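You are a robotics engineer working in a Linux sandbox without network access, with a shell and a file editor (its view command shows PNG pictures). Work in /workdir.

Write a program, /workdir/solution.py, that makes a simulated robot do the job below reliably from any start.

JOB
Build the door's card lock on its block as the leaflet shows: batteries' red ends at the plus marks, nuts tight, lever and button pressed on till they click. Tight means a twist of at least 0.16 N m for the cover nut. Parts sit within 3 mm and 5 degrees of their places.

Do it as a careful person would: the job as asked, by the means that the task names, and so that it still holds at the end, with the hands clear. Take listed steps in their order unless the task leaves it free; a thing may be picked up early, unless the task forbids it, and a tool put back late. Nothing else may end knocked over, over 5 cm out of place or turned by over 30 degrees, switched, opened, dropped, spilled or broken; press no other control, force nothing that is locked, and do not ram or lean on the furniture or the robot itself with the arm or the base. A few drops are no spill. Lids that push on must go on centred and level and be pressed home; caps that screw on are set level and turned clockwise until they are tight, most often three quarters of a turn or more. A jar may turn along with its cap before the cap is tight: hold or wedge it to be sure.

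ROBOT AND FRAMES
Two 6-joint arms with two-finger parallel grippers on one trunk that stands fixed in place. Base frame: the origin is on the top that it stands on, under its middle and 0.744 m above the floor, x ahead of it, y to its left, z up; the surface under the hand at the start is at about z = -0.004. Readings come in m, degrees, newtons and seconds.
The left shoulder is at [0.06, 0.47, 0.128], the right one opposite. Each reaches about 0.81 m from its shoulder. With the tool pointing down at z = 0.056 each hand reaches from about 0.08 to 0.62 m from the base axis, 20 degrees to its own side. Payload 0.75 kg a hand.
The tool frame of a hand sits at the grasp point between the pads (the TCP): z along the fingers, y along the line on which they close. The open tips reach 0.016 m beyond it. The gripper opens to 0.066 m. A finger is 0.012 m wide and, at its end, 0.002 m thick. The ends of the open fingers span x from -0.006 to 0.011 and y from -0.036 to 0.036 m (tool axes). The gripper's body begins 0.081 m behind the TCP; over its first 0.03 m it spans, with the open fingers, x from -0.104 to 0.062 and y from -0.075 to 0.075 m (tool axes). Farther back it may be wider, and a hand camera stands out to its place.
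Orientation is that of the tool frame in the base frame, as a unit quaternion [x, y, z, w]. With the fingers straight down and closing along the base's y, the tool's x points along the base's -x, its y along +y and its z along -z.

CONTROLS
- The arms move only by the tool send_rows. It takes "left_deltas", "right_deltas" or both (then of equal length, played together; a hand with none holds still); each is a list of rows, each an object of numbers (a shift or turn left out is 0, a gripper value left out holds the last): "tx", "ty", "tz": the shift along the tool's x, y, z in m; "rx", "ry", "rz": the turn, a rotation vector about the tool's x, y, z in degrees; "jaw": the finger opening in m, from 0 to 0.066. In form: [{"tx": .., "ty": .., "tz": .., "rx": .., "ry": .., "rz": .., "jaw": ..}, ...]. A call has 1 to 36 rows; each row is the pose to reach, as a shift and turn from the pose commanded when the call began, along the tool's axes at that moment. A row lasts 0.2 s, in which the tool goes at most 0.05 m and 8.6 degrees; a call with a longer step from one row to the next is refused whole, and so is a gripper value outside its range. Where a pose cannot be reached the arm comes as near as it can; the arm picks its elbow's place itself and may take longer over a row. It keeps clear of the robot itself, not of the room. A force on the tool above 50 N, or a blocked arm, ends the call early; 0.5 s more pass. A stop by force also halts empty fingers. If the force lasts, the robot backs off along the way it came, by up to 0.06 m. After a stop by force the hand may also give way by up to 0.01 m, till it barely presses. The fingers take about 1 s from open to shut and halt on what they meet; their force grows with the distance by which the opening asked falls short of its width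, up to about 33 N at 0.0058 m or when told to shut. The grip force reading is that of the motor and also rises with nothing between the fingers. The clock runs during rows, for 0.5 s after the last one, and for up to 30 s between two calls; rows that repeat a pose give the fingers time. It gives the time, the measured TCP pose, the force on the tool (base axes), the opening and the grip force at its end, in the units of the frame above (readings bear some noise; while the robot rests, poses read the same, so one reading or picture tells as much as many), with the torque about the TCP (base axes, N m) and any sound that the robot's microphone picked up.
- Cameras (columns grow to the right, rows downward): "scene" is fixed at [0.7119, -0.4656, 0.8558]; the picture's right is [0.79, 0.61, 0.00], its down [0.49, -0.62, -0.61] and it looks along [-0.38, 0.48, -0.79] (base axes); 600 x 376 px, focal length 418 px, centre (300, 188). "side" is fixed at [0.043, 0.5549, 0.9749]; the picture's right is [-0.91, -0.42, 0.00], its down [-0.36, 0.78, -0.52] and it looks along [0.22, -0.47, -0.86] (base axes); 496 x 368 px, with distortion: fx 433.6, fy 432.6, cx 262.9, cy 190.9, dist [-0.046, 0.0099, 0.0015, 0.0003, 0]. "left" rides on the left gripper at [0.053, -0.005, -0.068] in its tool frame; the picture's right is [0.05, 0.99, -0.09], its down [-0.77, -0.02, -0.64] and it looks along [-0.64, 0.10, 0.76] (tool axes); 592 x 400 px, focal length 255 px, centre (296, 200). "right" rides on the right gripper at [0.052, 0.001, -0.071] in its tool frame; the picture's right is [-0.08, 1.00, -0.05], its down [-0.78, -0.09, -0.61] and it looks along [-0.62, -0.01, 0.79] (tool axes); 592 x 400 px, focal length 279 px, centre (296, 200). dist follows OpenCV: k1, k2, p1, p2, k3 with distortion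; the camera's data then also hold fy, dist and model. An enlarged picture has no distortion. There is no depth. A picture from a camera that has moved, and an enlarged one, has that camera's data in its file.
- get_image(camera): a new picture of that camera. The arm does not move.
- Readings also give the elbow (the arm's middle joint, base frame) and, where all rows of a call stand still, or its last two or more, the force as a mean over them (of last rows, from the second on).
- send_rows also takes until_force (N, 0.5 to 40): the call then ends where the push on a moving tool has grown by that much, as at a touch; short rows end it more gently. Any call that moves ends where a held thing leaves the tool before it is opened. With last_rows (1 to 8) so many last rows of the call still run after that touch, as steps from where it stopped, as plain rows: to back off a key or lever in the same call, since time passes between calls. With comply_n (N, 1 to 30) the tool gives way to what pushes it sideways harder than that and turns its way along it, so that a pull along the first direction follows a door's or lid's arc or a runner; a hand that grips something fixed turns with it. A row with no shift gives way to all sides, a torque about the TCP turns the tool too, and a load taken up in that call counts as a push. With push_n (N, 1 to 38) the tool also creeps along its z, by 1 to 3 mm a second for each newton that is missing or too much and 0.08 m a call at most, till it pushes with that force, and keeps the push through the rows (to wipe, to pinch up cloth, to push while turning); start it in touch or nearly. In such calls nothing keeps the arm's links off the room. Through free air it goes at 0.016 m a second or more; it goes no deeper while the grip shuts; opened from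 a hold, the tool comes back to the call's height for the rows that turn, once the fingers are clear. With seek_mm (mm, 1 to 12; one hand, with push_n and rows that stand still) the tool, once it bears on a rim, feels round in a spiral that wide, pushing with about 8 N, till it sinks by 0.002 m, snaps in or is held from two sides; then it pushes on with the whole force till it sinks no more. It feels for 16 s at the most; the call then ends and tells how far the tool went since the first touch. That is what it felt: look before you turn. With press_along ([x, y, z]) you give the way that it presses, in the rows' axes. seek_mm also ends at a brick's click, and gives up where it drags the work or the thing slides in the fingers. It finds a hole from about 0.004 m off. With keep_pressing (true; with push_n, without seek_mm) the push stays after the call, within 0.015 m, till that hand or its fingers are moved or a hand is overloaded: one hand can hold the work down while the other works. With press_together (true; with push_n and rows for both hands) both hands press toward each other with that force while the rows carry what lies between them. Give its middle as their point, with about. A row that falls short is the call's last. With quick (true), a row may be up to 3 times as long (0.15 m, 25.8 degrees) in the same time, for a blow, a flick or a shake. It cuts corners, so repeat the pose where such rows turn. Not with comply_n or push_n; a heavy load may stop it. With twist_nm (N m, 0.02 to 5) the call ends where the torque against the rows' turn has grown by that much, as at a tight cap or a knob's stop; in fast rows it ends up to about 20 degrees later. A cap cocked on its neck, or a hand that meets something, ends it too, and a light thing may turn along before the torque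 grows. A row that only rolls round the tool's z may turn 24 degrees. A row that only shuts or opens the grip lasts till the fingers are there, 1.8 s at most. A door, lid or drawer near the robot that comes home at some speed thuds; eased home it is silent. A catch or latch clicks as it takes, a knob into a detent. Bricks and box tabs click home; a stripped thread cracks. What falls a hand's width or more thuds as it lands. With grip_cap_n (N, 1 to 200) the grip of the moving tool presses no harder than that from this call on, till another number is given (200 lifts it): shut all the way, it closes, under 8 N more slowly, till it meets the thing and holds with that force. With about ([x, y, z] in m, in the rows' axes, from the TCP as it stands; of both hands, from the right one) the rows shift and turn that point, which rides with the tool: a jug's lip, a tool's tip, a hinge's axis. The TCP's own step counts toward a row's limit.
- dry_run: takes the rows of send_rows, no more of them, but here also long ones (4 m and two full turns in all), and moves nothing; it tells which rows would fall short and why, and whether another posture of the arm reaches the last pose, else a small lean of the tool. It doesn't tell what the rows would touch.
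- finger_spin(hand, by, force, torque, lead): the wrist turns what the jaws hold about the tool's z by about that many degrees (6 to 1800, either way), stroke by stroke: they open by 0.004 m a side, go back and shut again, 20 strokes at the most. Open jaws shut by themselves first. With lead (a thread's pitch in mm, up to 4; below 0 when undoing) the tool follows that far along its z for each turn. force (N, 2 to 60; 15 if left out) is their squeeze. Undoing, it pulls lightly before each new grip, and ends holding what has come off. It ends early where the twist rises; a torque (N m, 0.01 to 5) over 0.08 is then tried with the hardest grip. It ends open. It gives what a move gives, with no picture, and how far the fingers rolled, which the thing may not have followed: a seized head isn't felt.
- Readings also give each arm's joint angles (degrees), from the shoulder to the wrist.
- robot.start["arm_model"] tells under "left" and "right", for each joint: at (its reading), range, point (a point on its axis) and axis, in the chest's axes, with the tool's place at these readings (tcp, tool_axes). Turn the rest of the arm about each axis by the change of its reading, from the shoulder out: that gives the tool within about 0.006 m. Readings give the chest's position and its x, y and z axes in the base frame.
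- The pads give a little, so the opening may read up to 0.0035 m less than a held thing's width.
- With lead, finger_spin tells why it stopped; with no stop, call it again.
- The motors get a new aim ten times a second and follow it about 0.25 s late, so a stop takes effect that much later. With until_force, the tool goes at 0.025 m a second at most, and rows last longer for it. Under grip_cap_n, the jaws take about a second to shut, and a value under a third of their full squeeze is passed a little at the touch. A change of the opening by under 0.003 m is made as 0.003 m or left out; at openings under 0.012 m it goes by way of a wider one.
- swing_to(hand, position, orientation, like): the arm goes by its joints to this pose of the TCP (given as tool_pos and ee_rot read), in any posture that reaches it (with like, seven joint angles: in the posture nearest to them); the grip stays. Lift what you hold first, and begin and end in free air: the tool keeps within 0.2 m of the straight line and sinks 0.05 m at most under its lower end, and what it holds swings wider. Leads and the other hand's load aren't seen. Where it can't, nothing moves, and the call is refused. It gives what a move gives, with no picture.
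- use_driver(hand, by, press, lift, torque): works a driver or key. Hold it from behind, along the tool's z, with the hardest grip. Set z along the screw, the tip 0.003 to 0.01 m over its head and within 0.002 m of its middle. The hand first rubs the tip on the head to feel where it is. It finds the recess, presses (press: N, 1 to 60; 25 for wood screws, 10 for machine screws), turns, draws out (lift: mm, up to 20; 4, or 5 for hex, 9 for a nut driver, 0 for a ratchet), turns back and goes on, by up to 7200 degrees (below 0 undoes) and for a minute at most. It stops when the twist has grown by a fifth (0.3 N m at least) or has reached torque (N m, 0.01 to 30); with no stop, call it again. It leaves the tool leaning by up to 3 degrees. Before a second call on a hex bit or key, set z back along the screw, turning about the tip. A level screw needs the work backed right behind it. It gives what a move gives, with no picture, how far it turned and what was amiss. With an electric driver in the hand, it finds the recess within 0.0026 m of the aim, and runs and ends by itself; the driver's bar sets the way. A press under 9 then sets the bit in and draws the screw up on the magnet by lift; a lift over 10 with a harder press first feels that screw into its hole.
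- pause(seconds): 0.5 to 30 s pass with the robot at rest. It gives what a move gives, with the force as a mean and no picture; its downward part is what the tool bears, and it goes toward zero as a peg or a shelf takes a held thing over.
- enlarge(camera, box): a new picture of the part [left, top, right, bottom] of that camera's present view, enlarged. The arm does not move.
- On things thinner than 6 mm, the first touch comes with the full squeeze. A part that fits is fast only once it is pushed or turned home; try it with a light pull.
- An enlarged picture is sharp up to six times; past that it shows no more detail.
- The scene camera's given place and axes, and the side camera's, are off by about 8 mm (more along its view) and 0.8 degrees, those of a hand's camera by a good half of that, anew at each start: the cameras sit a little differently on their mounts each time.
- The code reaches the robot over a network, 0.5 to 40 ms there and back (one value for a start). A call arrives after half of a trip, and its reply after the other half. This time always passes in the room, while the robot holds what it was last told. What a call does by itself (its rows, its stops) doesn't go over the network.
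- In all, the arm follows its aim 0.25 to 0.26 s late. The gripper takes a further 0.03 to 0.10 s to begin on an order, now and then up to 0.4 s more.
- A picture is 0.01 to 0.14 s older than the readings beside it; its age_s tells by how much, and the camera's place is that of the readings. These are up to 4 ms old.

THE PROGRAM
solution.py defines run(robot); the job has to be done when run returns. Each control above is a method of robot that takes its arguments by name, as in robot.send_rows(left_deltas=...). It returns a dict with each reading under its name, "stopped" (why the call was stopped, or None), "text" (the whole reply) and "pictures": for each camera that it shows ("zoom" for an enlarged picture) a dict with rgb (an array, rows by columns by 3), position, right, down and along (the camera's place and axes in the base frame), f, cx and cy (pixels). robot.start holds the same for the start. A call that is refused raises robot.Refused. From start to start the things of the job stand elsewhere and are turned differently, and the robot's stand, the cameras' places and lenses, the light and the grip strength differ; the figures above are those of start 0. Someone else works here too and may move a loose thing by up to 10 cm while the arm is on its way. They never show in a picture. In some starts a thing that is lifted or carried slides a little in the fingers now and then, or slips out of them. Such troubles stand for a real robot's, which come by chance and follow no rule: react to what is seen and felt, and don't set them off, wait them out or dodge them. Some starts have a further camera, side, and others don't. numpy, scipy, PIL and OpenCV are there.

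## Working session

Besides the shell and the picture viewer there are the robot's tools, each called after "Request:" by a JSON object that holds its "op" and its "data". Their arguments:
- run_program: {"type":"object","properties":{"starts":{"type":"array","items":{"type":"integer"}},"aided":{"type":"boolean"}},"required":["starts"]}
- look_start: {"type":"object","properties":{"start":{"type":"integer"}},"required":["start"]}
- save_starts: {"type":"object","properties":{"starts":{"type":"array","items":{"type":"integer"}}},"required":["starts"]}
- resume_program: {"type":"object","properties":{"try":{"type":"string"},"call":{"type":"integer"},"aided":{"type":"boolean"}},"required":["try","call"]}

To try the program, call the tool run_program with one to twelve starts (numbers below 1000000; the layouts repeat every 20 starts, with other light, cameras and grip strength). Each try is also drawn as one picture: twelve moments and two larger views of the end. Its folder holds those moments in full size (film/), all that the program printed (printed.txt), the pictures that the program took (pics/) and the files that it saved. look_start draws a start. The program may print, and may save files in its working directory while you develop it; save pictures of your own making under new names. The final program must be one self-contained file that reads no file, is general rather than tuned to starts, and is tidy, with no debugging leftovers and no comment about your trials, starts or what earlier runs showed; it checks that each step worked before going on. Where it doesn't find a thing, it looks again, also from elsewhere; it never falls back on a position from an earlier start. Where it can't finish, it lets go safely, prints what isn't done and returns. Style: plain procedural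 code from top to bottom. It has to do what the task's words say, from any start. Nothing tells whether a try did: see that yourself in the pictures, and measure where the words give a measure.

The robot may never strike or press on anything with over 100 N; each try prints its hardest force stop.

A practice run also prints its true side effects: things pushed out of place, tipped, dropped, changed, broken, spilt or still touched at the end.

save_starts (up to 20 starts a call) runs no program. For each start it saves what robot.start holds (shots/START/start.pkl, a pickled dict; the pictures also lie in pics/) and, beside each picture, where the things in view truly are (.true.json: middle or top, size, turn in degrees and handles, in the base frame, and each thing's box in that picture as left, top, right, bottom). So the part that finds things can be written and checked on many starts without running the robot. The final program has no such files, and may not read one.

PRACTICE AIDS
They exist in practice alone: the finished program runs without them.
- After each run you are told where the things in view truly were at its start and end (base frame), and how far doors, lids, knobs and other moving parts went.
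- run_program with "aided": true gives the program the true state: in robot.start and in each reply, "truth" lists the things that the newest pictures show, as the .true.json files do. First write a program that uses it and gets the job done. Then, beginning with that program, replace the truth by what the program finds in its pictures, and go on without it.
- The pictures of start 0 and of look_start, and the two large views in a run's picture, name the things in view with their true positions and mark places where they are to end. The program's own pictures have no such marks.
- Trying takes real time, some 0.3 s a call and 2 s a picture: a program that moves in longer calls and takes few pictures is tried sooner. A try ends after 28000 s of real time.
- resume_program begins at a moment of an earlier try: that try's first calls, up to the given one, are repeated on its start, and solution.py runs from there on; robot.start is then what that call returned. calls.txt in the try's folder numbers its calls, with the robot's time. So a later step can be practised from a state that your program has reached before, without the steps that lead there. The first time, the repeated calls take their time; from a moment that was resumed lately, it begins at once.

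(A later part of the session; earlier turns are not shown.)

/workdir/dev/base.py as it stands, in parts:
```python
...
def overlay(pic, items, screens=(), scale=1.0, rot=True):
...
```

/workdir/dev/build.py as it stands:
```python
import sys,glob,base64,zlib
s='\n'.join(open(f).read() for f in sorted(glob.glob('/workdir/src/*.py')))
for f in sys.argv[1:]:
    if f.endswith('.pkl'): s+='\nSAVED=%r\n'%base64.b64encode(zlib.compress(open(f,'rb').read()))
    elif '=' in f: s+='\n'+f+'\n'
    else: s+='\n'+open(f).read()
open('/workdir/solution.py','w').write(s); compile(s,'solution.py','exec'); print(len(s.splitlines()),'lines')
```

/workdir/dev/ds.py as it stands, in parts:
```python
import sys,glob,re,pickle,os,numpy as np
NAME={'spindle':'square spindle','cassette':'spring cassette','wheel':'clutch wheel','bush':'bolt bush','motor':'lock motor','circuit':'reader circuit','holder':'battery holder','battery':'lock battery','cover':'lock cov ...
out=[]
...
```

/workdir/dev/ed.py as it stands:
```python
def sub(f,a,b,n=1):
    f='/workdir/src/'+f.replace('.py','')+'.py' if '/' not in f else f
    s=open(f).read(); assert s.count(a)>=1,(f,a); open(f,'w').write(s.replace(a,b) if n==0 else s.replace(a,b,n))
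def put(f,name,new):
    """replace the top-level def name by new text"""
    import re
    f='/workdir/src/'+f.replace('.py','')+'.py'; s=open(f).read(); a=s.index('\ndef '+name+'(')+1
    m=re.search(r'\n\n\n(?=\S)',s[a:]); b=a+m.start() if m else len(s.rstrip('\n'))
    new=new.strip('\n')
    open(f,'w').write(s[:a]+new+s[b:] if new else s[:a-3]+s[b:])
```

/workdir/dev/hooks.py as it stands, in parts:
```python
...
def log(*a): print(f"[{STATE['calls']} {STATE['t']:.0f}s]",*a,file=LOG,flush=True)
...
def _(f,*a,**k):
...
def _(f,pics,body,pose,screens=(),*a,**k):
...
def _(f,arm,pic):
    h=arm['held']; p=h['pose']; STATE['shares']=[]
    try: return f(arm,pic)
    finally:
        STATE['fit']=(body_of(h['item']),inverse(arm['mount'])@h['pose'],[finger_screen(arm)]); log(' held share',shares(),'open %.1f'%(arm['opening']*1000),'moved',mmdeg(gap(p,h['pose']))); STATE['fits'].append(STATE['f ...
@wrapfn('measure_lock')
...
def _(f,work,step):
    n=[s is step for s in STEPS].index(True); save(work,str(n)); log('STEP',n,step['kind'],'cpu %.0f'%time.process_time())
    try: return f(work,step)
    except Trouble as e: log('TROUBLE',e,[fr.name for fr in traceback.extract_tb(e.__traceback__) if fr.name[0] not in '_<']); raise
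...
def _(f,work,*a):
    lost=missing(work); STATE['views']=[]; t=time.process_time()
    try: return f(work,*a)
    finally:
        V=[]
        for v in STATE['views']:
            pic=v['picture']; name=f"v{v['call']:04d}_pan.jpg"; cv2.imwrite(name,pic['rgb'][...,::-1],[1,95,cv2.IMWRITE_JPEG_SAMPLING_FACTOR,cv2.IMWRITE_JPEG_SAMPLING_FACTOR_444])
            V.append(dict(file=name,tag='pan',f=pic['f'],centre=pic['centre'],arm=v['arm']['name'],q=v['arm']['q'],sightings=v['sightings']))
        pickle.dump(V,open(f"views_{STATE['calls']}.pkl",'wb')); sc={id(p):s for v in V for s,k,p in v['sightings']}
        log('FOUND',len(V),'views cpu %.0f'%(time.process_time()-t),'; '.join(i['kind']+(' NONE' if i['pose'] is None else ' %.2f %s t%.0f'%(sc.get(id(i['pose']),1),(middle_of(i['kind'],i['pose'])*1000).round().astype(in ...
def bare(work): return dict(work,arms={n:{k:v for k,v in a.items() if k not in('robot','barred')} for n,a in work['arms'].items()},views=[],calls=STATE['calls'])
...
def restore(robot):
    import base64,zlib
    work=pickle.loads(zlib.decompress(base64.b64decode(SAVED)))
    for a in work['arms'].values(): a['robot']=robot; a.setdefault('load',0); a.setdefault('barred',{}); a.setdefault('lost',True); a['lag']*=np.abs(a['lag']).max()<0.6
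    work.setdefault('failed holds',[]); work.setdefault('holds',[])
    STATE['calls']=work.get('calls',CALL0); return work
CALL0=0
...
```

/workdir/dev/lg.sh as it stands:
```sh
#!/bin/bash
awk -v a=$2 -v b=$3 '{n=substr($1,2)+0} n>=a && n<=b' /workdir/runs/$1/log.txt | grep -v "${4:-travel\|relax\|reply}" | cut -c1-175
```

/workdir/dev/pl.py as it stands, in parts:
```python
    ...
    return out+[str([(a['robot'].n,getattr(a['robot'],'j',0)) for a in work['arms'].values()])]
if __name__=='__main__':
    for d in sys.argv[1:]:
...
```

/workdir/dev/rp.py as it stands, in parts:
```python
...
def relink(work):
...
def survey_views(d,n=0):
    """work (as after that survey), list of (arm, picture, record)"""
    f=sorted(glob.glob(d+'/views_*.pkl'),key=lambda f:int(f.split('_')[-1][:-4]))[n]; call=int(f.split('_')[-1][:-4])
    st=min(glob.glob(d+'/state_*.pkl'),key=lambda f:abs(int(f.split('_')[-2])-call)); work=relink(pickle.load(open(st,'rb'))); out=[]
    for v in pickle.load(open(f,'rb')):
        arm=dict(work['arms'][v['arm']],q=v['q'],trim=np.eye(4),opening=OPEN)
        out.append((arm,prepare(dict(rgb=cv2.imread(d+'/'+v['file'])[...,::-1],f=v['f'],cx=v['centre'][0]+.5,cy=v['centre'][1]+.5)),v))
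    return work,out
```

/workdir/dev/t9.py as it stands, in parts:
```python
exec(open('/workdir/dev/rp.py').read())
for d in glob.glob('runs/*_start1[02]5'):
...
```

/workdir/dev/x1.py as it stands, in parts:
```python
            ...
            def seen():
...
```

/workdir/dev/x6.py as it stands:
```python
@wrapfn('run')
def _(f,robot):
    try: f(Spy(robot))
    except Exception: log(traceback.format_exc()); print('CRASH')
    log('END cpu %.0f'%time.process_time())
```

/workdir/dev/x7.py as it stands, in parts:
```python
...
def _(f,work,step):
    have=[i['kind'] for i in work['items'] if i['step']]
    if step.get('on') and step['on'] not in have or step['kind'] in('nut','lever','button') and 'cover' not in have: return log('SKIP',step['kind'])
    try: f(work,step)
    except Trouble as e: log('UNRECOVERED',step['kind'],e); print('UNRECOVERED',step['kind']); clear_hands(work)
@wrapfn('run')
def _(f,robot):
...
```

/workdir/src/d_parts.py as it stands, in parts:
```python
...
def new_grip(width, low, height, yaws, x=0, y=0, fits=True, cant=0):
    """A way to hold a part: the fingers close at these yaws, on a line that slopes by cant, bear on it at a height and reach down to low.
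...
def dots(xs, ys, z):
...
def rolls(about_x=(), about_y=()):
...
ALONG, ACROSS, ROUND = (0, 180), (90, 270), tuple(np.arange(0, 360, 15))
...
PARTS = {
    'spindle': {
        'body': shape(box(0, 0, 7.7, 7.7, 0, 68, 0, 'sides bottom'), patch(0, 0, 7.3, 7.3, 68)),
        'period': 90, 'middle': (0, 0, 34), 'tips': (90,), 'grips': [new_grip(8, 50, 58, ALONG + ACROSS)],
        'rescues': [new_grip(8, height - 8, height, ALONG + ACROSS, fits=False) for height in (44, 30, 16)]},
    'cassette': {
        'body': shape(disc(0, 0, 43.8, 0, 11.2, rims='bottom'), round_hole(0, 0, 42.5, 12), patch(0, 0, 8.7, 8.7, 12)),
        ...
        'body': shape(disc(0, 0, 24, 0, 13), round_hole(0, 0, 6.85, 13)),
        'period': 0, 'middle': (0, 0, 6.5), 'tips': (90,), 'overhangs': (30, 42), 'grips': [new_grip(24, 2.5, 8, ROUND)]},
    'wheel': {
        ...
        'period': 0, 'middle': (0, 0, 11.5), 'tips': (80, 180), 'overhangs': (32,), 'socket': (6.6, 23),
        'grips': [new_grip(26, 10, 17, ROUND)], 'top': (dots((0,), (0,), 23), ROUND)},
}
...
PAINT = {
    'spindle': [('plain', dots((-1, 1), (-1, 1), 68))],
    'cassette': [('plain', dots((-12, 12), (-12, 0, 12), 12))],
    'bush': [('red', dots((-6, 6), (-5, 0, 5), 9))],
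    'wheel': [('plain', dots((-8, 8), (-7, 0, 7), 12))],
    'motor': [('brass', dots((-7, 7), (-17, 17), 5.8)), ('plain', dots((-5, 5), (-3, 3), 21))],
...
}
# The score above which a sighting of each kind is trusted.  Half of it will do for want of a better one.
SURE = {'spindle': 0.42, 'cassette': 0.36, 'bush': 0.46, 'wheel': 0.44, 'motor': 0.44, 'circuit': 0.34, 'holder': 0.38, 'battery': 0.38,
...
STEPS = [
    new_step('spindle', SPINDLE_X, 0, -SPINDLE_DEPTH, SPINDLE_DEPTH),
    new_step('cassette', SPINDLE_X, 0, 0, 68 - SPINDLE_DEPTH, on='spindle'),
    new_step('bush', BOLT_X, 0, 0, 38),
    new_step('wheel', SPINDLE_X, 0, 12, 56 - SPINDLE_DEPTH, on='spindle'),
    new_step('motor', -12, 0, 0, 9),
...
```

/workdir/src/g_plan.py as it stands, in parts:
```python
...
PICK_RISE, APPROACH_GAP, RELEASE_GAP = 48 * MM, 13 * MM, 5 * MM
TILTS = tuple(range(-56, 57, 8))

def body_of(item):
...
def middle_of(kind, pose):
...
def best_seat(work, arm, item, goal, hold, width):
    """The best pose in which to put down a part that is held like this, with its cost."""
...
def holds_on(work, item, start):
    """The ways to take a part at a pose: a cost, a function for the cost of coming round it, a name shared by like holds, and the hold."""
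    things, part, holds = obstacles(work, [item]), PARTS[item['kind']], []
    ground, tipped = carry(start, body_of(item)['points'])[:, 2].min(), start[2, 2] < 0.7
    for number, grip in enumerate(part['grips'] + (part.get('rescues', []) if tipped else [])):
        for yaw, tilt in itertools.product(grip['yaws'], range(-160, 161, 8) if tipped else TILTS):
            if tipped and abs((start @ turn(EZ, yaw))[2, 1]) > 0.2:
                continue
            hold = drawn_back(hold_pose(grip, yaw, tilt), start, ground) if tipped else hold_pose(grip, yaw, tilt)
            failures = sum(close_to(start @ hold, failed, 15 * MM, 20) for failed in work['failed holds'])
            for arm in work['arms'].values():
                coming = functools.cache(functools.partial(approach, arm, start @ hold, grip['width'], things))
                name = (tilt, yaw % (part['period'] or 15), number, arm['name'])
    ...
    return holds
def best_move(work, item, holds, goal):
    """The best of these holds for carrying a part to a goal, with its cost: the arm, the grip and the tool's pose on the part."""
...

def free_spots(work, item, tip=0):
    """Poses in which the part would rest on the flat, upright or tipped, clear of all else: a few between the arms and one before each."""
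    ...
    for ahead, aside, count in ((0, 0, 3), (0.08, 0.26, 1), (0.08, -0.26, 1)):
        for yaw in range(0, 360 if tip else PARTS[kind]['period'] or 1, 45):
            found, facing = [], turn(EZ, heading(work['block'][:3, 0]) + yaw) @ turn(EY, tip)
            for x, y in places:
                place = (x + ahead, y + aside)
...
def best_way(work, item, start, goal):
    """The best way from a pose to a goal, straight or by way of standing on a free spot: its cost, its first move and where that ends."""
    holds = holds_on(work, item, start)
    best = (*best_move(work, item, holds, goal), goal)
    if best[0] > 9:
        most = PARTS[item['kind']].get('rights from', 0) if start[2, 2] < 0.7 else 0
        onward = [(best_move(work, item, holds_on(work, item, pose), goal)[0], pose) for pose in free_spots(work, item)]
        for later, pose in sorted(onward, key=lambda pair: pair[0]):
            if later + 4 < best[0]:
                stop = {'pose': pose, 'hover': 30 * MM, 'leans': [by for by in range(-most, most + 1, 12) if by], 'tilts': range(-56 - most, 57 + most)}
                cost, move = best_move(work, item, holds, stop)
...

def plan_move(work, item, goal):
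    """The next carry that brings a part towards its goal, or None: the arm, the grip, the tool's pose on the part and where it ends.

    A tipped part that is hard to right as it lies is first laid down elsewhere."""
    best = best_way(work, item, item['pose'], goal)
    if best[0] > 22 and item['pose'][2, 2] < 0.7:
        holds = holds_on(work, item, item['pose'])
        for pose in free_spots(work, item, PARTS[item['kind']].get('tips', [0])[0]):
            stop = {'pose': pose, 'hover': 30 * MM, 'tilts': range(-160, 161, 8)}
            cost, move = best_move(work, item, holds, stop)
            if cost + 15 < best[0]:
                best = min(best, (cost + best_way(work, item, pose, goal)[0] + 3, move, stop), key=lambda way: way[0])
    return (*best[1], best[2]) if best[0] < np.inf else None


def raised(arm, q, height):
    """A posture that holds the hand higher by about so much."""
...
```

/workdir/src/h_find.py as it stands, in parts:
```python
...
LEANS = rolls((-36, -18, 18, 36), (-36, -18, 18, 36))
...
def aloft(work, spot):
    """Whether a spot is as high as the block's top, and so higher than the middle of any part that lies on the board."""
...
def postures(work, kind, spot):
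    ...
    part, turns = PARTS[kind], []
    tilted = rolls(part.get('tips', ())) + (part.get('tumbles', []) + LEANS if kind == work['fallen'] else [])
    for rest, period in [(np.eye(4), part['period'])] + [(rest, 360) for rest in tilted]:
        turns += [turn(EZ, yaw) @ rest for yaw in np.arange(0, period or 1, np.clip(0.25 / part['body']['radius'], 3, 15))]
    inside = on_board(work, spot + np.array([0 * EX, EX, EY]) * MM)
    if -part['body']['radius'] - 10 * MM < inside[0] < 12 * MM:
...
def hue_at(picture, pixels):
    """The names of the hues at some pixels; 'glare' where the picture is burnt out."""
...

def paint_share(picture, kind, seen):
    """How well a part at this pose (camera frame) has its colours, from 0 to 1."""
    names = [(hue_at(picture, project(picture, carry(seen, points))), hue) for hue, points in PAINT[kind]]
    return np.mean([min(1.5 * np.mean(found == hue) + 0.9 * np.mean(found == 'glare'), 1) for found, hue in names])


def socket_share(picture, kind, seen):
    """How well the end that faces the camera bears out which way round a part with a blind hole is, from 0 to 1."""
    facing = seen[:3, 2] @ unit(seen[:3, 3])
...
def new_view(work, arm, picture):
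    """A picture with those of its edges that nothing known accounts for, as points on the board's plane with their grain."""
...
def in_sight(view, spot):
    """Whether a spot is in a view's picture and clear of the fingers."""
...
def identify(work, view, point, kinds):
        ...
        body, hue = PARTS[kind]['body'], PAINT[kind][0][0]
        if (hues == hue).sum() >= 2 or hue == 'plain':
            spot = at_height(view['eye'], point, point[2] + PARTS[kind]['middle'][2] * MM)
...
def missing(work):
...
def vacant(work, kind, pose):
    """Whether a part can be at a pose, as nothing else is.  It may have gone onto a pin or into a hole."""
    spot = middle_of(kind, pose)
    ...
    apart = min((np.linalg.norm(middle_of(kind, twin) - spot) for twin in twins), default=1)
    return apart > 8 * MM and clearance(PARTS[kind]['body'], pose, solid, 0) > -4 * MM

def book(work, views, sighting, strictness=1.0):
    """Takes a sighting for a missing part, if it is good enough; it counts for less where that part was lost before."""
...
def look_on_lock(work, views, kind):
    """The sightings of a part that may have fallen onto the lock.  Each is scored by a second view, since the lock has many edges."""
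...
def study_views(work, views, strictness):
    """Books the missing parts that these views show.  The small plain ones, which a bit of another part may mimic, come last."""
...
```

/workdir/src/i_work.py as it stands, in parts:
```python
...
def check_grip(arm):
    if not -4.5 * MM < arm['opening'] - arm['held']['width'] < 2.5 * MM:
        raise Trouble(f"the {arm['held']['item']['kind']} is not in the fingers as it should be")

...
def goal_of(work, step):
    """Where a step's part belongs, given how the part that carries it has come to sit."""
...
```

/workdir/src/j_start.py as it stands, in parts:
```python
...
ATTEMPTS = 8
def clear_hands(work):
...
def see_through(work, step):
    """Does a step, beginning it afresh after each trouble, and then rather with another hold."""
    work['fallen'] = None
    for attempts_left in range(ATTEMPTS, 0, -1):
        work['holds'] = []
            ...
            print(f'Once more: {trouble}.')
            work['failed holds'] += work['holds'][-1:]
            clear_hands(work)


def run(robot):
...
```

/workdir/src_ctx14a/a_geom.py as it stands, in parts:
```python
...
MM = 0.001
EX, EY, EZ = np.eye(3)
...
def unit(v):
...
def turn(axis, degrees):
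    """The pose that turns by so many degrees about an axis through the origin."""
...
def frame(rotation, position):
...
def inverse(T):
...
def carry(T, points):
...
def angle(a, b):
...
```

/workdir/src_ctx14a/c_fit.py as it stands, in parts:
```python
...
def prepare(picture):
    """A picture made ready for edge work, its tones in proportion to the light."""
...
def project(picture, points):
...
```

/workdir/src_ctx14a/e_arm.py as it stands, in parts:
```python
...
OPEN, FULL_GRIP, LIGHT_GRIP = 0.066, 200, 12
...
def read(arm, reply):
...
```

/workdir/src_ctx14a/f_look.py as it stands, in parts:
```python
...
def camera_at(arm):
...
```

```bash
cd /workdir && python3 - <<'EOF'
exec(open('/workdir/dev/ed.py').read())
sub('g_plan',"""        most = PARTS[item['kind']].get('rights from', 0) if start[2, 2] < 0.7 else 0
""","""        righting = {'leans': (-24, -12, 12, 24)} if start[2, 2] < 0.7 and item['kind'] != 'spindle' else {}
        if righting and 'tumbles' in PARTS[item['kind']]:
            righting = {'leans': range(-72, 73, 16), 'tilts': ALL_TILTS}
""")
sub('g_plan',"'leans': [by for by in range(-most, most + 1, 12) if by], 'tilts': range(-56 - most, 57 + most)}","**righting}")
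sub('g_plan',"range(-160, 161, 8)","ALL_TILTS",0)
sub('g_plan',"TILTS = tuple(range(-56, 57, 8))","TILTS, ALL_TILTS = range(-56, 57, 8), range(-160, 161, 8)")
sub('g_plan','''its cost, its first move and where that ends."""''','''its cost, its first move and where that ends.

    A tipped part may be let go while it still leans, the more so if it is a flat one."""''')
sub('j_start',"""            work['failed holds'] += work['holds'][-1:]
""","""            work['failed holds'] += work['holds'][-1:]
            if attempts_left < ATTEMPTS:
                work['fallen'] = step['kind']
""")
sub('j_start','and then rather with another hold."""','and then rather with another hold.\n\n    After a second trouble the part may lie anyhow, as after a fall."""')
sub('/workdir/dev/rp.py',"    work.setdefault('failed holds',[])\n","    work.setdefault('failed holds',[]); work.setdefault('fallen',None)\n    for i in work['items']: i.setdefault('lost at',[])\n")
sub('/workdir/dev/hooks.py',"    work.setdefault('failed holds',[]);","    for i in work['items']: i.setdefault('lost at',[] if i.get('last seen') is None else [i['last seen']])\n    work.setdefault('fallen',globals().get('FALLEN')); work.setdefault('failed holds',[]);")
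EOF
cat > dev/dr.py <<'EOF'
"""offline: find a dropped part in the views of a drop run, and plan for it.  dr.py RUN start:call ..."""
exec(open('/workdir/dev/rp.py').read())
NAME={'spindle':'square spindle','cassette':'spring cassette','wheel':'clutch wheel','bush':'bolt bush','motor':'lock motor','circuit':'reader circuit','holder':'battery holder','battery':'lock battery','cover':'lock cover','nut':'cover nut','button':'bolt button','lever':'lock lever'}
num=lambda f:int(re.findall(r'_(\d+)',f.split('/')[-1])[0])
def case(run,s):
    st,c=s.split(':'); d=f'/workdir/runs/{run}_start{st}'; c=int(c)
    f=min((f for f in glob.glob(d+'/state_*.pkl') if num(f)>=c),key=num); work=relink(pickle.load(open(f,'rb'))); step=STEPS[int(f.split('_')[-1][:-4])]; kind=step['kind']
    work['items']=[i for i in work['items'] if i['pose'] is not None or i['kind']==kind]
    work['items']=[i for i in work['items'] if i['pose'] is None or i['step'] or not aloft(work,middle_of(i['kind'],i['pose']))]
    work['fallen']=kind; item=missing(work)[0]; recs=[]; T={}
    end=min([num(g) for g in glob.glob(d+'/state_*.pkl') if num(g)>c and g.split('_')[-1]!=f.split('_')[-1]]+[9999])
    grabbed=[int(l[1:].split()[0]) for l in open(d+'/log.txt') if 'held share' in l or 'not in the fingers' in l]; end=min([n for n in grabbed if n>c]+[end])
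    for g in sorted((g for g in glob.glob(d+'/views_*.pkl') if c<num(g)<=end),key=num):
        recs+=[v for v in pickle.load(open(g,'rb')) if not any(np.abs(v['q']-r['q']).max()<2 and v['arm']==r['arm'] for r in recs)]
        for t in pickle.load(open(g.replace('views_','truth_'),'rb')).values():
            th=t['things'] if isinstance(t,dict) and 'things' in t else t
            if isinstance(th,dict): th=[x for v in th.values() for x in (v['things'] if isinstance(v,dict) else v)]
            T.update({tuple(x['centre']):x for x in th if x['name']==NAME[kind]})
    return d,work,step,item,recs,list(T.values())
def mkview(d,work,v):
    arm=dict(work['arms'][v['arm']],q=v['q'],trim=np.eye(4),opening=OPEN)
    return new_view(work,arm,prepare(dict(rgb=cv2.imread(d+'/'+v['file'])[...,::-1],f=v['f'],cx=v['centre'][0]+.5,cy=v['centre'][1]+.5)))
if __name__=='__main__':
  for s in sys.argv[2:]:
    d,work,step,item,recs,T=case(sys.argv[1],s); kind=item['kind']; views=[]; t=time.process_time(); how='board'; S=[]
    for n,v in enumerate(recs,1):
        views.append(mkview(d,work,v)); study_views(work,views,0.7 if n>2 else 0.85)
        if item['pose'] is not None: break
    S=[x for v in views for x in v['sightings']]
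    if item['pose'] is None:
        how='lock'; L=look_on_lock(work,views,kind); S+=L
        for x in L: book(work,views,x,0.7)
    if item['pose'] is None: how='last'; study_views(work,views,0.5)
    def err(p): return min([np.linalg.norm(carry(p,body_of(item)['middle'])-x['centre'])*1000 for x in T],default=-1)
    tops=' '.join('%.2f/%.0fmm/t%.0f'%(a,err(p),angle(p[:3,2],EZ)) for a,_,p in sorted((x for x in S if x[0]),key=lambda x:-x[0])[:4])
    msg=f"{s} {kind} true tilt {[x['tilt'] for x in T][:1]} {len(views)}/{len(recs)} views {how} cpu {time.process_time()-t:.0f} "
    if item['pose'] is None: print(msg,'NONE |',tops,flush=True); continue
    p=item['pose']; pickle.dump(bare(work) if 'bare' in globals() else (p,),open(f'/workdir/v/dr_{s}.pkl','wb'))
    v=next((v for v in views[::-1] if in_sight(v,middle_of(kind,p))),views[-1]); seen=inverse(camera_at(v['arm']))@p; im=overlay(v['picture'],[(body_of(item),seen)],rot=False); u=project(v['picture'],carry(seen,body_of(item)['middle'])); r=body_of(item)['radius']*1.5*v['picture']['f']/seen[2,3]
    cv2.imwrite(f'/workdir/v/dr_{s}.jpg',cv2.resize(cv2.getRectSubPix(im,(int(2.6*r),int(2*r)),tuple(map(float,u))),(390,300))[::-1,::-1])
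    t=time.process_time(); r=plan_move(work,item,goal_of(work,step))
    print(msg,'err %.0f tilt %.0f |'%(err(p),angle(p[:3,2],EZ)),tops,'| plan',r and (r[0]['name'],round(r[1]['width']*1000),'direct' if 'seat' in r[3] else 'via t%.0f'%angle(best_seat(work,r[0],item,r[3],r[2],r[1]['width'])[1][:3,2],EZ)),'cpu %.0f'%(time.process_time()-t),flush=True)
EOF
(timeout 560 python3 dev/dr.py 056 1000:765 1003:825 1004:960 1007:486 1008:736 1001:1333 1006:830 > v/l1.txt 2>&1 &); timeout 560 python3 dev/dr.py 056 1000:217 1003:256 1002:223 1009:501 1001:238 1000:605 1001:1431 1005:483; cat v/l1.txt
```

```text
1000:217 motor true tilt [90] 1/18 views board cpu 2  err 10 tilt 89 | 0.50/10mm/t89 | plan ('left', 19, 'via t24') cpu 15
1003:256 motor true tilt [180] 1/7 views board cpu 3  err 4 tilt 179 | 0.57/4mm/t179 | plan None cpu 5
1002:223 circuit true tilt [180] 6/6 views lock cpu 97  err 207 tilt 150 | 0.40/207mm/t150 0.31/210mm/t173 0.29/194mm/t133 0.22/5mm/t180 | plan ('right', 36, 'via t56') cpu 13
1009:501 circuit true tilt [180] 3/5 views board cpu 47  err 3 tilt 178 | 0.28/3mm/t178 0.28/3mm/t178 0.27/2mm/t179 0.27/2mm/t179 | plan None cpu 12
1001:238 wheel true tilt [90] 18/18 views last cpu 45  NONE | 0.18/507mm/t90 0.15/171mm/t20 0.11/13mm/t18 0.09/203mm/t1
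1000:605 holder true tilt [15] 1/18 views board cpu 5  err 7 tilt 14 | 0.58/7mm/t14 | plan ('right', 54, 'direct') cpu 0
1001:1431 button true tilt [0] 1/3 views board cpu 1  err 5 tilt 34 | 0.40/5mm/t34 | plan ('left', 26, 'direct') cpu 1
1005:483 motor true tilt [90] 19/19 views lock cpu 77  err 4 tilt 89 | 0.46/4mm/t89 0.46/4mm/t89 0.45/5mm/t90 0.45/5mm/t90 | plan ('left', 40, 'via t40') cpu 12
```

```bash
cd /workdir && sleep 200; cat v/l1.txt; rm -f v/a.png; python3 dev/mont.py v/a.png v/dr_*.jpg -c 4 -s 0.9
```

```text
1000:765 cover true tilt [23] 17/17 views last cpu 426  NONE | 0.68/6mm/t22 0.68/6mm/t22 0.68/6mm/t22 0.68/6mm/t22
1003:825 cover true tilt [16] 1/17 views board cpu 5  err 3 tilt 15 | 0.76/3mm/t15 | plan ('left', 36, 'direct') cpu 0
```

View /workdir/v/a.png

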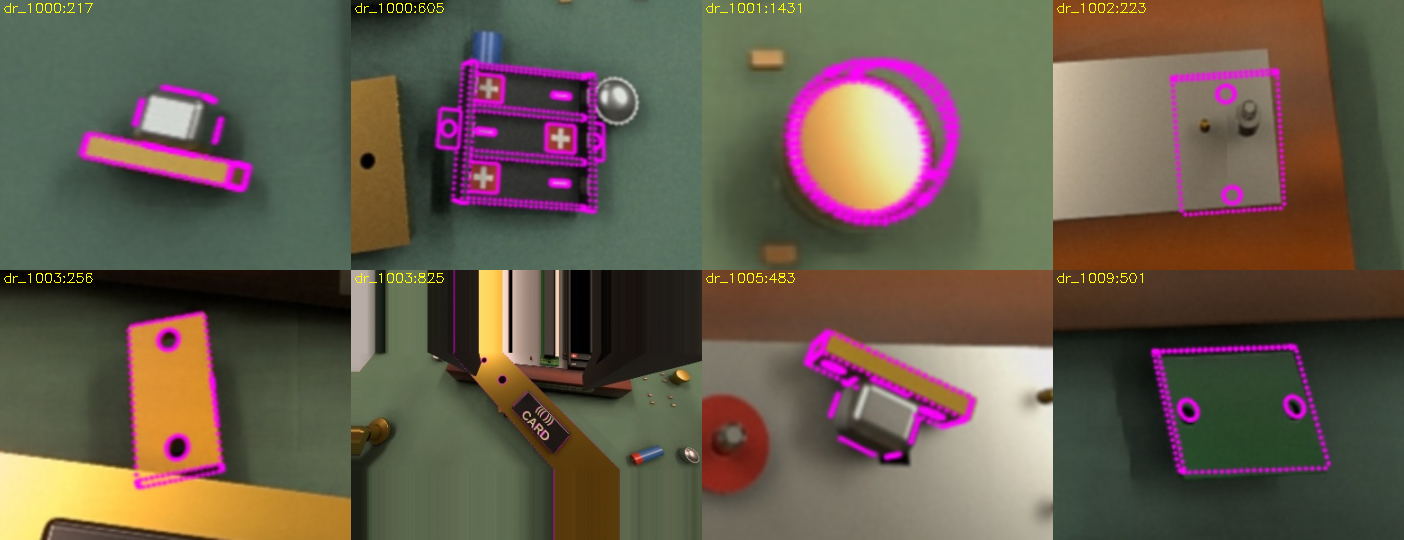

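```bash
cd /workdir && pkill -f dr.py; python3 - <<'EOF'
exec(open('/workdir/dev/ed.py').read())
sub('d_parts',"# The score above which","UNDERSIDES = {'motor': 'brass', 'circuit': 'green', 'holder': 'plain'}\n# The score above which")
put('h_find','paint_share','''
def paint_share(picture, kind, seen):
    """How well a part at this pose (camera frame) has its colours, from 0 to 1."""
    from_below = kind in UNDERSIDES and seen[:3, 2] @ unit(seen[:3, 3]) > 0.3
    paints = [(UNDERSIDES[kind], dots((-7, 7), (-17, -6, 6, 17), 0))] if from_below else PAINT[kind]
    names = [(hue_at(picture, project(picture, carry(seen, points))), hue) for hue, points in paints]
    return np.mean([min(1.5 * np.mean(found == hue) + 0.9 * np.mean(found == 'glare'), 1) for found, hue in names])
''')
sub('h_find',"or hue == 'plain':","or hue == 'plain' or kind == work['fallen'] == 'holder':")
sub('h_find',"""    tilted = rolls(part.get('tips', ())) + (part.get('tumbles', []) + LEANS if kind == work['fallen'] else [])
""","""    tilted = rolls(part.get('tips', ()))
    if kind == work['fallen'] and part['period']:
        tilted += part.get('tumbles', []) + LEANS
""")
sub('h_find',"It may have gone onto a pin or into a hole.","It may have gone onto a pin or into a hole, and the cover is hollow.")
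sub('h_find',"    return apart > 8 * MM and clearance","    return kind == work['fallen'] == 'cover' or apart > 8 * MM and clearance")
sub('g_plan',"def free_spots(work, item, tip=0):","def free_spots(work, item, rest=np.eye(4)):")
sub('g_plan',"360 if tip else","360 if rest[2, 2] < 1 else")
sub('g_plan',"@ turn(EY, tip)\n","@ rest\n")
sub('g_plan',"""        holds = holds_on(work, item, item['pose'])
        for pose in free_spots(work, item, PARTS[item['kind']].get('tips', [0])[0]):""","""        holds, part = holds_on(work, item, item['pose']), PARTS[item['kind']]
        rest = frame(item['pose'][:3, :3], (0, 0, 0)) if 'tumbles' in part else turn(EY, part.get('tips', [0])[0])
        for pose in free_spots(work, item, rest):""")
EOF
rm v/dr_*.jpg; (timeout 560 python3 dev/dr.py 056 1000:765 1001:1333 1006:830 1007:486 1008:736 1004:960 > v/l1.txt 2>&1 &); timeout 560 python3 dev/dr.py 056 1003:256 1002:223 1009:501 1001:1431 1003:162 1004:185 1008:220 1003:79 1008:93; cat v/l1.txt
```

```text
1003:256 motor true tilt [180] 1/7 views board cpu 2  err 4 tilt 179 | 0.82/4mm/t179 | plan None cpu 5
1002:223 circuit true tilt [180] 4/6 views board cpu 10  err 5 tilt 180 | 0.56/5mm/t180 0.52/5mm/t180 | plan ('right', 36, 'via t180') cpu 349
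1000:765 cover true tilt [23] 1/17 views board cpu 6  err 6 tilt 22 | 0.68/6mm/t22 | plan ('left', 36, 'direct') cpu 0
1001:1333 lever true tilt [108] 3/9 views board cpu 86  err 5 tilt 106 | 0.38/5mm/t106 0.26/5mm/t107 0.26/5mm/t107 0.26/5mm/t107 | plan ('left', 42, 'via t24') cpu 6
1006:830 lever true tilt [108] 1/6 views board cpu 5  err 12 tilt 103 | 0.40/12mm/t103 | plan ('left', 42, 'via t24') cpu 10
1007:486 cover true tilt [14] 1/18 views board cpu 5  err 5 tilt 14 | 0.75/5mm/t14 | plan ('left', 36, 'direct') cpu 0
1008:736 cover true tilt [18] 1/19 views board cpu 6  err 5 tilt 17 | 0.79/5mm/t17 | plan ('left', 36, 'direct') cpu 0
1004:960 cover true tilt [14] 1/18 views board cpu 6  err 6 tilt 14 | 0.82/6mm/t14 | plan ('right', 36, 'direct') cpu 0
```

```bash
cd /workdir && pkill -f dr.py; python3 - <<'EOF'
exec(open('/workdir/dev/ed.py').read())
put('g_plan','plan_move','''
def plan_move(work, item, goal):
    """The next carry that brings a part towards its goal, or None: the arm, the grip, the tool's pose on the part and where it ends.

    A tipped part that is hard to right as it lies is first laid down elsewhere."""
    part, best = PARTS[item['kind']], best_way(work, item, item['pose'], goal)
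    rest, usual = (frame(item['pose'][:3, :3], 0), 55) if 'tumbles' in part else (turn(EY, part.get('tips', [0])[0]), 15)
    if best[0] > usual + 7 and item['pose'][2, 2] < 0.7:
        holds = holds_on(work, item, item['pose'])
        for pose in free_spots(work, item, rest):
            stop = {'pose': pose, 'hover': 30 * MM, 'tilts': ALL_TILTS}
            cost, move = best_move(work, item, holds, stop)
            if cost + usual < best[0]:
                best = min(best, (cost + best_way(work, item, pose, goal)[0] + 3, move, stop), key=lambda way: way[0])
    return (*best[1], best[2]) if best[0] < np.inf else None
''')
EOF
grep -n "def frame" -A5 src/a_geom.py; (timeout 500 python3 dev/dr.py 056 1003:162 1004:185 1008:220 1003:79 1008:93 > v/l1.txt 2>&1 &); timeout 500 python3 dev/dr.py 056 1002:223 1009:501 1001:1431 1005:1803 1011:333 1009:634 1009:205; cat v/l1.txt
```

```text
36:def frame(rotation, position):
37-    T = np.eye(4)
38-    T[:3, :3], T[:3, 3] = rotation, position
39-    return T
40-
41-
1002:223 circuit true tilt [180] 4/6 views board cpu 9  err 5 tilt 180 | 0.56/5mm/t180 0.52/5mm/t180 | plan ('right', 36, 'via t180') cpu 23
1009:501 circuit true tilt [180] 1/5 views board cpu 4  err 3 tilt 178 | 0.63/3mm/t178 | plan ('left', 48, 'via t178') cpu 61
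1001:1431 button true tilt [0] 1/3 views board cpu 0  err 5 tilt 2 | 0.33/5mm/t2 | plan ('left', 26, 'direct') cpu 1
1005:1803 button true tilt [0] 1/2 views board cpu 0  err 2 tilt 2 | 0.45/2mm/t2 | plan ('left', 26, 'direct') cpu 0
1011:333 battery true tilt [11] 2/2 views last cpu 13  NONE | 0.51/4mm/t1 0.37/5mm/t1 0.24/5mm/t1 0.20/34mm/t17
1009:634 battery true tilt [11] 3/3 views last cpu 13  NONE | 0.18/162mm/t5 0.14/100mm/t8 0.14/164mm/t1 0.14/87mm/t3
1009:205 wheel true tilt [26] 19/19 views lock cpu 34  err 6 tilt 26 | 0.63/6mm/t26 0.54/5mm/t26 0.18/90mm/t89 0.14/91mm/t89 | plan ('left', 31, 'direct') cpu 0
1003:162 bush true tilt [90] 1/1 views board cpu 0  err 3 tilt 89 | 0.58/3mm/t89 | plan None cpu 2
1004:185 bush true tilt [118] 13/13 views last cpu 9  NONE | 0.19/189mm/t91 0.17/170mm/t88 0.16/191mm/t87 0.14/193mm/t99
1008:220 motor true tilt [0] 19/19 views last cpu 57  err 404 tilt 176 | 0.24/404mm/t176 0.23/381mm/t32 0.20/505mm/t92 0.19/182mm/t176 | plan None cpu 3
1003:79 spindle true tilt [90] 1/1 views lock cpu 23  err 6 tilt 87 | 0.39/6mm/t87 0.28/6mm/t88 0.26/32mm/t19 0.24/46mm/t1 | plan None cpu 5
1008:93 spindle true tilt [90] 1/1 views lock cpu 22  err 5 tilt 88 | 0.44/5mm/t88 0.44/6mm/t94 0.32/18mm/t2 0.30/31mm/t33 | plan ('left', 8, 'direct') cpu 0
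```

```bash
cd /workdir && python3 - <<'EOF'
exec(open('/workdir/dev/ed.py').read())
sub('d_parts',"'grips': [new_grip(24, 2.5, 8, ROUND)]},","'grips': [new_grip(24, 2.5, 8, ROUND)],\n        'rescues': [new_grip(13, 3.5, 6.5, ROUND, fits=False, cant=90)]},")
sub('d_parts',"'top': (dots((0,), (0,), 23), ROUND)},","'top': (dots((0,), (0,), 23), ROUND),\n        'rescues': [new_grip(23, 8.5, 11.5, ROUND, fits=False, cant=90)]},")
sub('/workdir/dev/x7.py',"clear_hands(work)\n","clear_hands(work); work['items']=[i for i in work['items'] if i['pose'] is not None]\n")
EOF
timeout 500 python3 dev/dr.py 056 1003:162; sed -n 1,30p dev/pl.py | cut -c1-220;  dev/lg.sh 056_start1003 79 135 "travel\|relax\|reply\|glide" | head -30
```

```text
1003:162 bush true tilt [90] 1/1 views board cpu 1  err 3 tilt 89 | 0.58/3mm/t89 | plan ('left', 13, 'via t90') cpu 9
exec(open('/workdir/dev/rp.py').read())
import time,sys,copy
def start_state(d):
    f=sorted(glob.glob(d+'/state_*_0.pkl'),key=lambda f:int(f.split('_')[-2]))[-1]
    return relink(pickle.load(open(f,'rb')))
def simulate(work,first=0,last=15,quiet=False):
    out=[]
    for n,step in enumerate(STEPS[:last]):
        items=[i for i in work['items'] if i['kind']==step['kind'] and i['step'] is None and i['pose'] is not None]
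        if not items: out.append(step['kind']+':absent'); continue
        item=items[0]; goal=goal_of(work,step)
        if n>=first:
            s=step['kind'][:4]+':'
            for k in range(5):
                p=plan_move(work,item,goal)
                if p is None: s+='NONE%s'%(item['pose'][:2,3]*1000).round(); break
                arm,grip,hold,stop=p; c=best_move(work,item,holds_on(work,item,item['pose']),stop)[0]
                s+='%s%.0f'%(arm['name'][0].upper(),c)+('e' if grip['width']>0.045 and item['kind']=='battery' else '')
                if stop is goal: break
                seat=best_seat(work,arm,item,stop,hold,grip['width'])[1]
                item['pose']=rested(work,item['kind'],seat@lean(EZ,stop['pose'][:3,2]@seat[:3,:3]))
            out.append(s)
        item['pose'],item['step']=work['block']@step['seat'],step
    return out+[str([(a['robot'].n,getattr(a['robot'],'j',0)) for a in work['arms'].values()])]
if __name__=='__main__':
    for d in sys.argv[1:]:
        t=time.time(); print(d[-2:],' '.join(simulate(start_state(d))),'%.0fs'%(time.time()-t),flush=True)
[79 175s] DROP spindle row 20 of 30 at [-58.   1.  79.]
[80 176s]   jaw 0.0 -> 0.0 tips 128.8 F [-8.6  9.2 -4.7]
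[80 176s] STEP 0 spindle cpu 45
[84 184s] FOUND 1 views cpu 11 spindle 0.56 [421 116  63] t89
[85 197s]   jaw 30.0 -> 29.9 tips 141.8 F [4.2 1.5 0.4]
[101 197s] plan spindle NONE [0.41 0.15 0.06] tilt 89 cpu 3.1
[103 203s]  measure spindle True share 0.68 moved [  32.92  -58.68   -6.46 -162.62  -75.49    4.8 ] tilt 90.0 rest 46.3
[104 207s]   jaw 30.0 -> 29.7 tips 92.2 F [ 1.1 -0.7  0.5]
[108 207s] plan spindle left w 8.0 tilt 32 direct q [ 29.  14. 128. 117.  33.  42.] cpu 1.4
[109 208s]   jaw 14.5 -> 14.5 tips 92.2 F [-6.6  6.4 -3.6]
[111 215s]  measure spindle True share 0.81 moved [-0.82  3.73 -0.18  4.09  2.11  0.32] tilt 85.4 rest 46.1
[113 219s]  measure spindle True share 0.76 moved [-0.05  0.07  0.23  0.02  0.   -0.16] tilt 85.4 rest 46.4
[115 222s]   jaw 0.0 -> 0.0 tips 7.7 F [-0.8 -0.8  2. ]
[115 222s] TROUBLE the spindle is not in the fingers as it should be ['do_step', 'bring', 'take_hold', 'check_grip']
[116 223s]   jaw 0.0 -> 0.0 tips 7.7 F [-0.5 -1.2  1.6]
[117 224s]   jaw 0.0 -> 0.0 tips 7.7 F [0.  0.  2.9]
[118 226s]   feel  err [-0.12 -0.91 -0.98  0.13  0.04 -0.09] F [ 0.1 -1.1 -5.1] z 115.7
[118 226s] STEP 0 spindle cpu 64
[121 233s] FOUND 1 views cpu 11 spindle 0.61 [425 116  61] t86
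[121 233s] plan spindle NONE [0.41 0.15 0.06] tilt 86 cpu 3.0
[123 250s]  measure spindle True share 0.70 moved [ 0.    1.67 -3.28  4.9  -0.82  1.09] tilt 90.0 rest 45.8
[125 257s]   jaw 30.0 -> 29.9 tips 93.0 F [ 3.  -2.7  3.8]
[134 257s] plan spindle left w 8.0 tilt 84 ('via', array([0.21, 0.09, 0.01])) q [ 43.  34.  70.   6.  71. -22.] cpu 4.5
[135 259s]   jaw 21.0 -> 20.9 tips 92.6 F [ 1.3 -0.2  1.1]
```

```bash
cd /workdir && cp -r src src_ctx14b && python3 dev/build.py dev/hooks.py dev/x7.py dev/x6.py ATTEMPTS=5 && timeout 300 python3 dev/pl.py runs/054_start156 runs/054_start157 runs/055_start170 2>&1 | tail -5
```

```text
2487 lines
56 spin:L0 cass:L0 bush:R4 whee:L0 moto:L1 circ:R3 hold:R0 batt:R0 batt:R0 batt:R1 cove:R2 nut:L0R0 nut:R0L0 leve:L0 butt:R4 [(9, 1), (139, 1)] 10s
57 spin:L0 cass:L0 bush:L1 whee:L0 moto:R0 circ:L2 hold:R0 batt:R0 batt:R0 batt:R1eR0 cove:R1 nut:R0 nut:R0L0 leve:L1 butt:R4 [(53, 1), (58, 1)] 18s
70 spin:L0 cass:L0 bush:L0 whee:L0 moto:L1 circ:L3 hold:R0 batt:R0eR1 batt:R0 batt:R0 cove:L2 nut:R0 nut:R0L0 leve:L0 butt:R0L0 [(39, 1), (21, 1)] 18s
```

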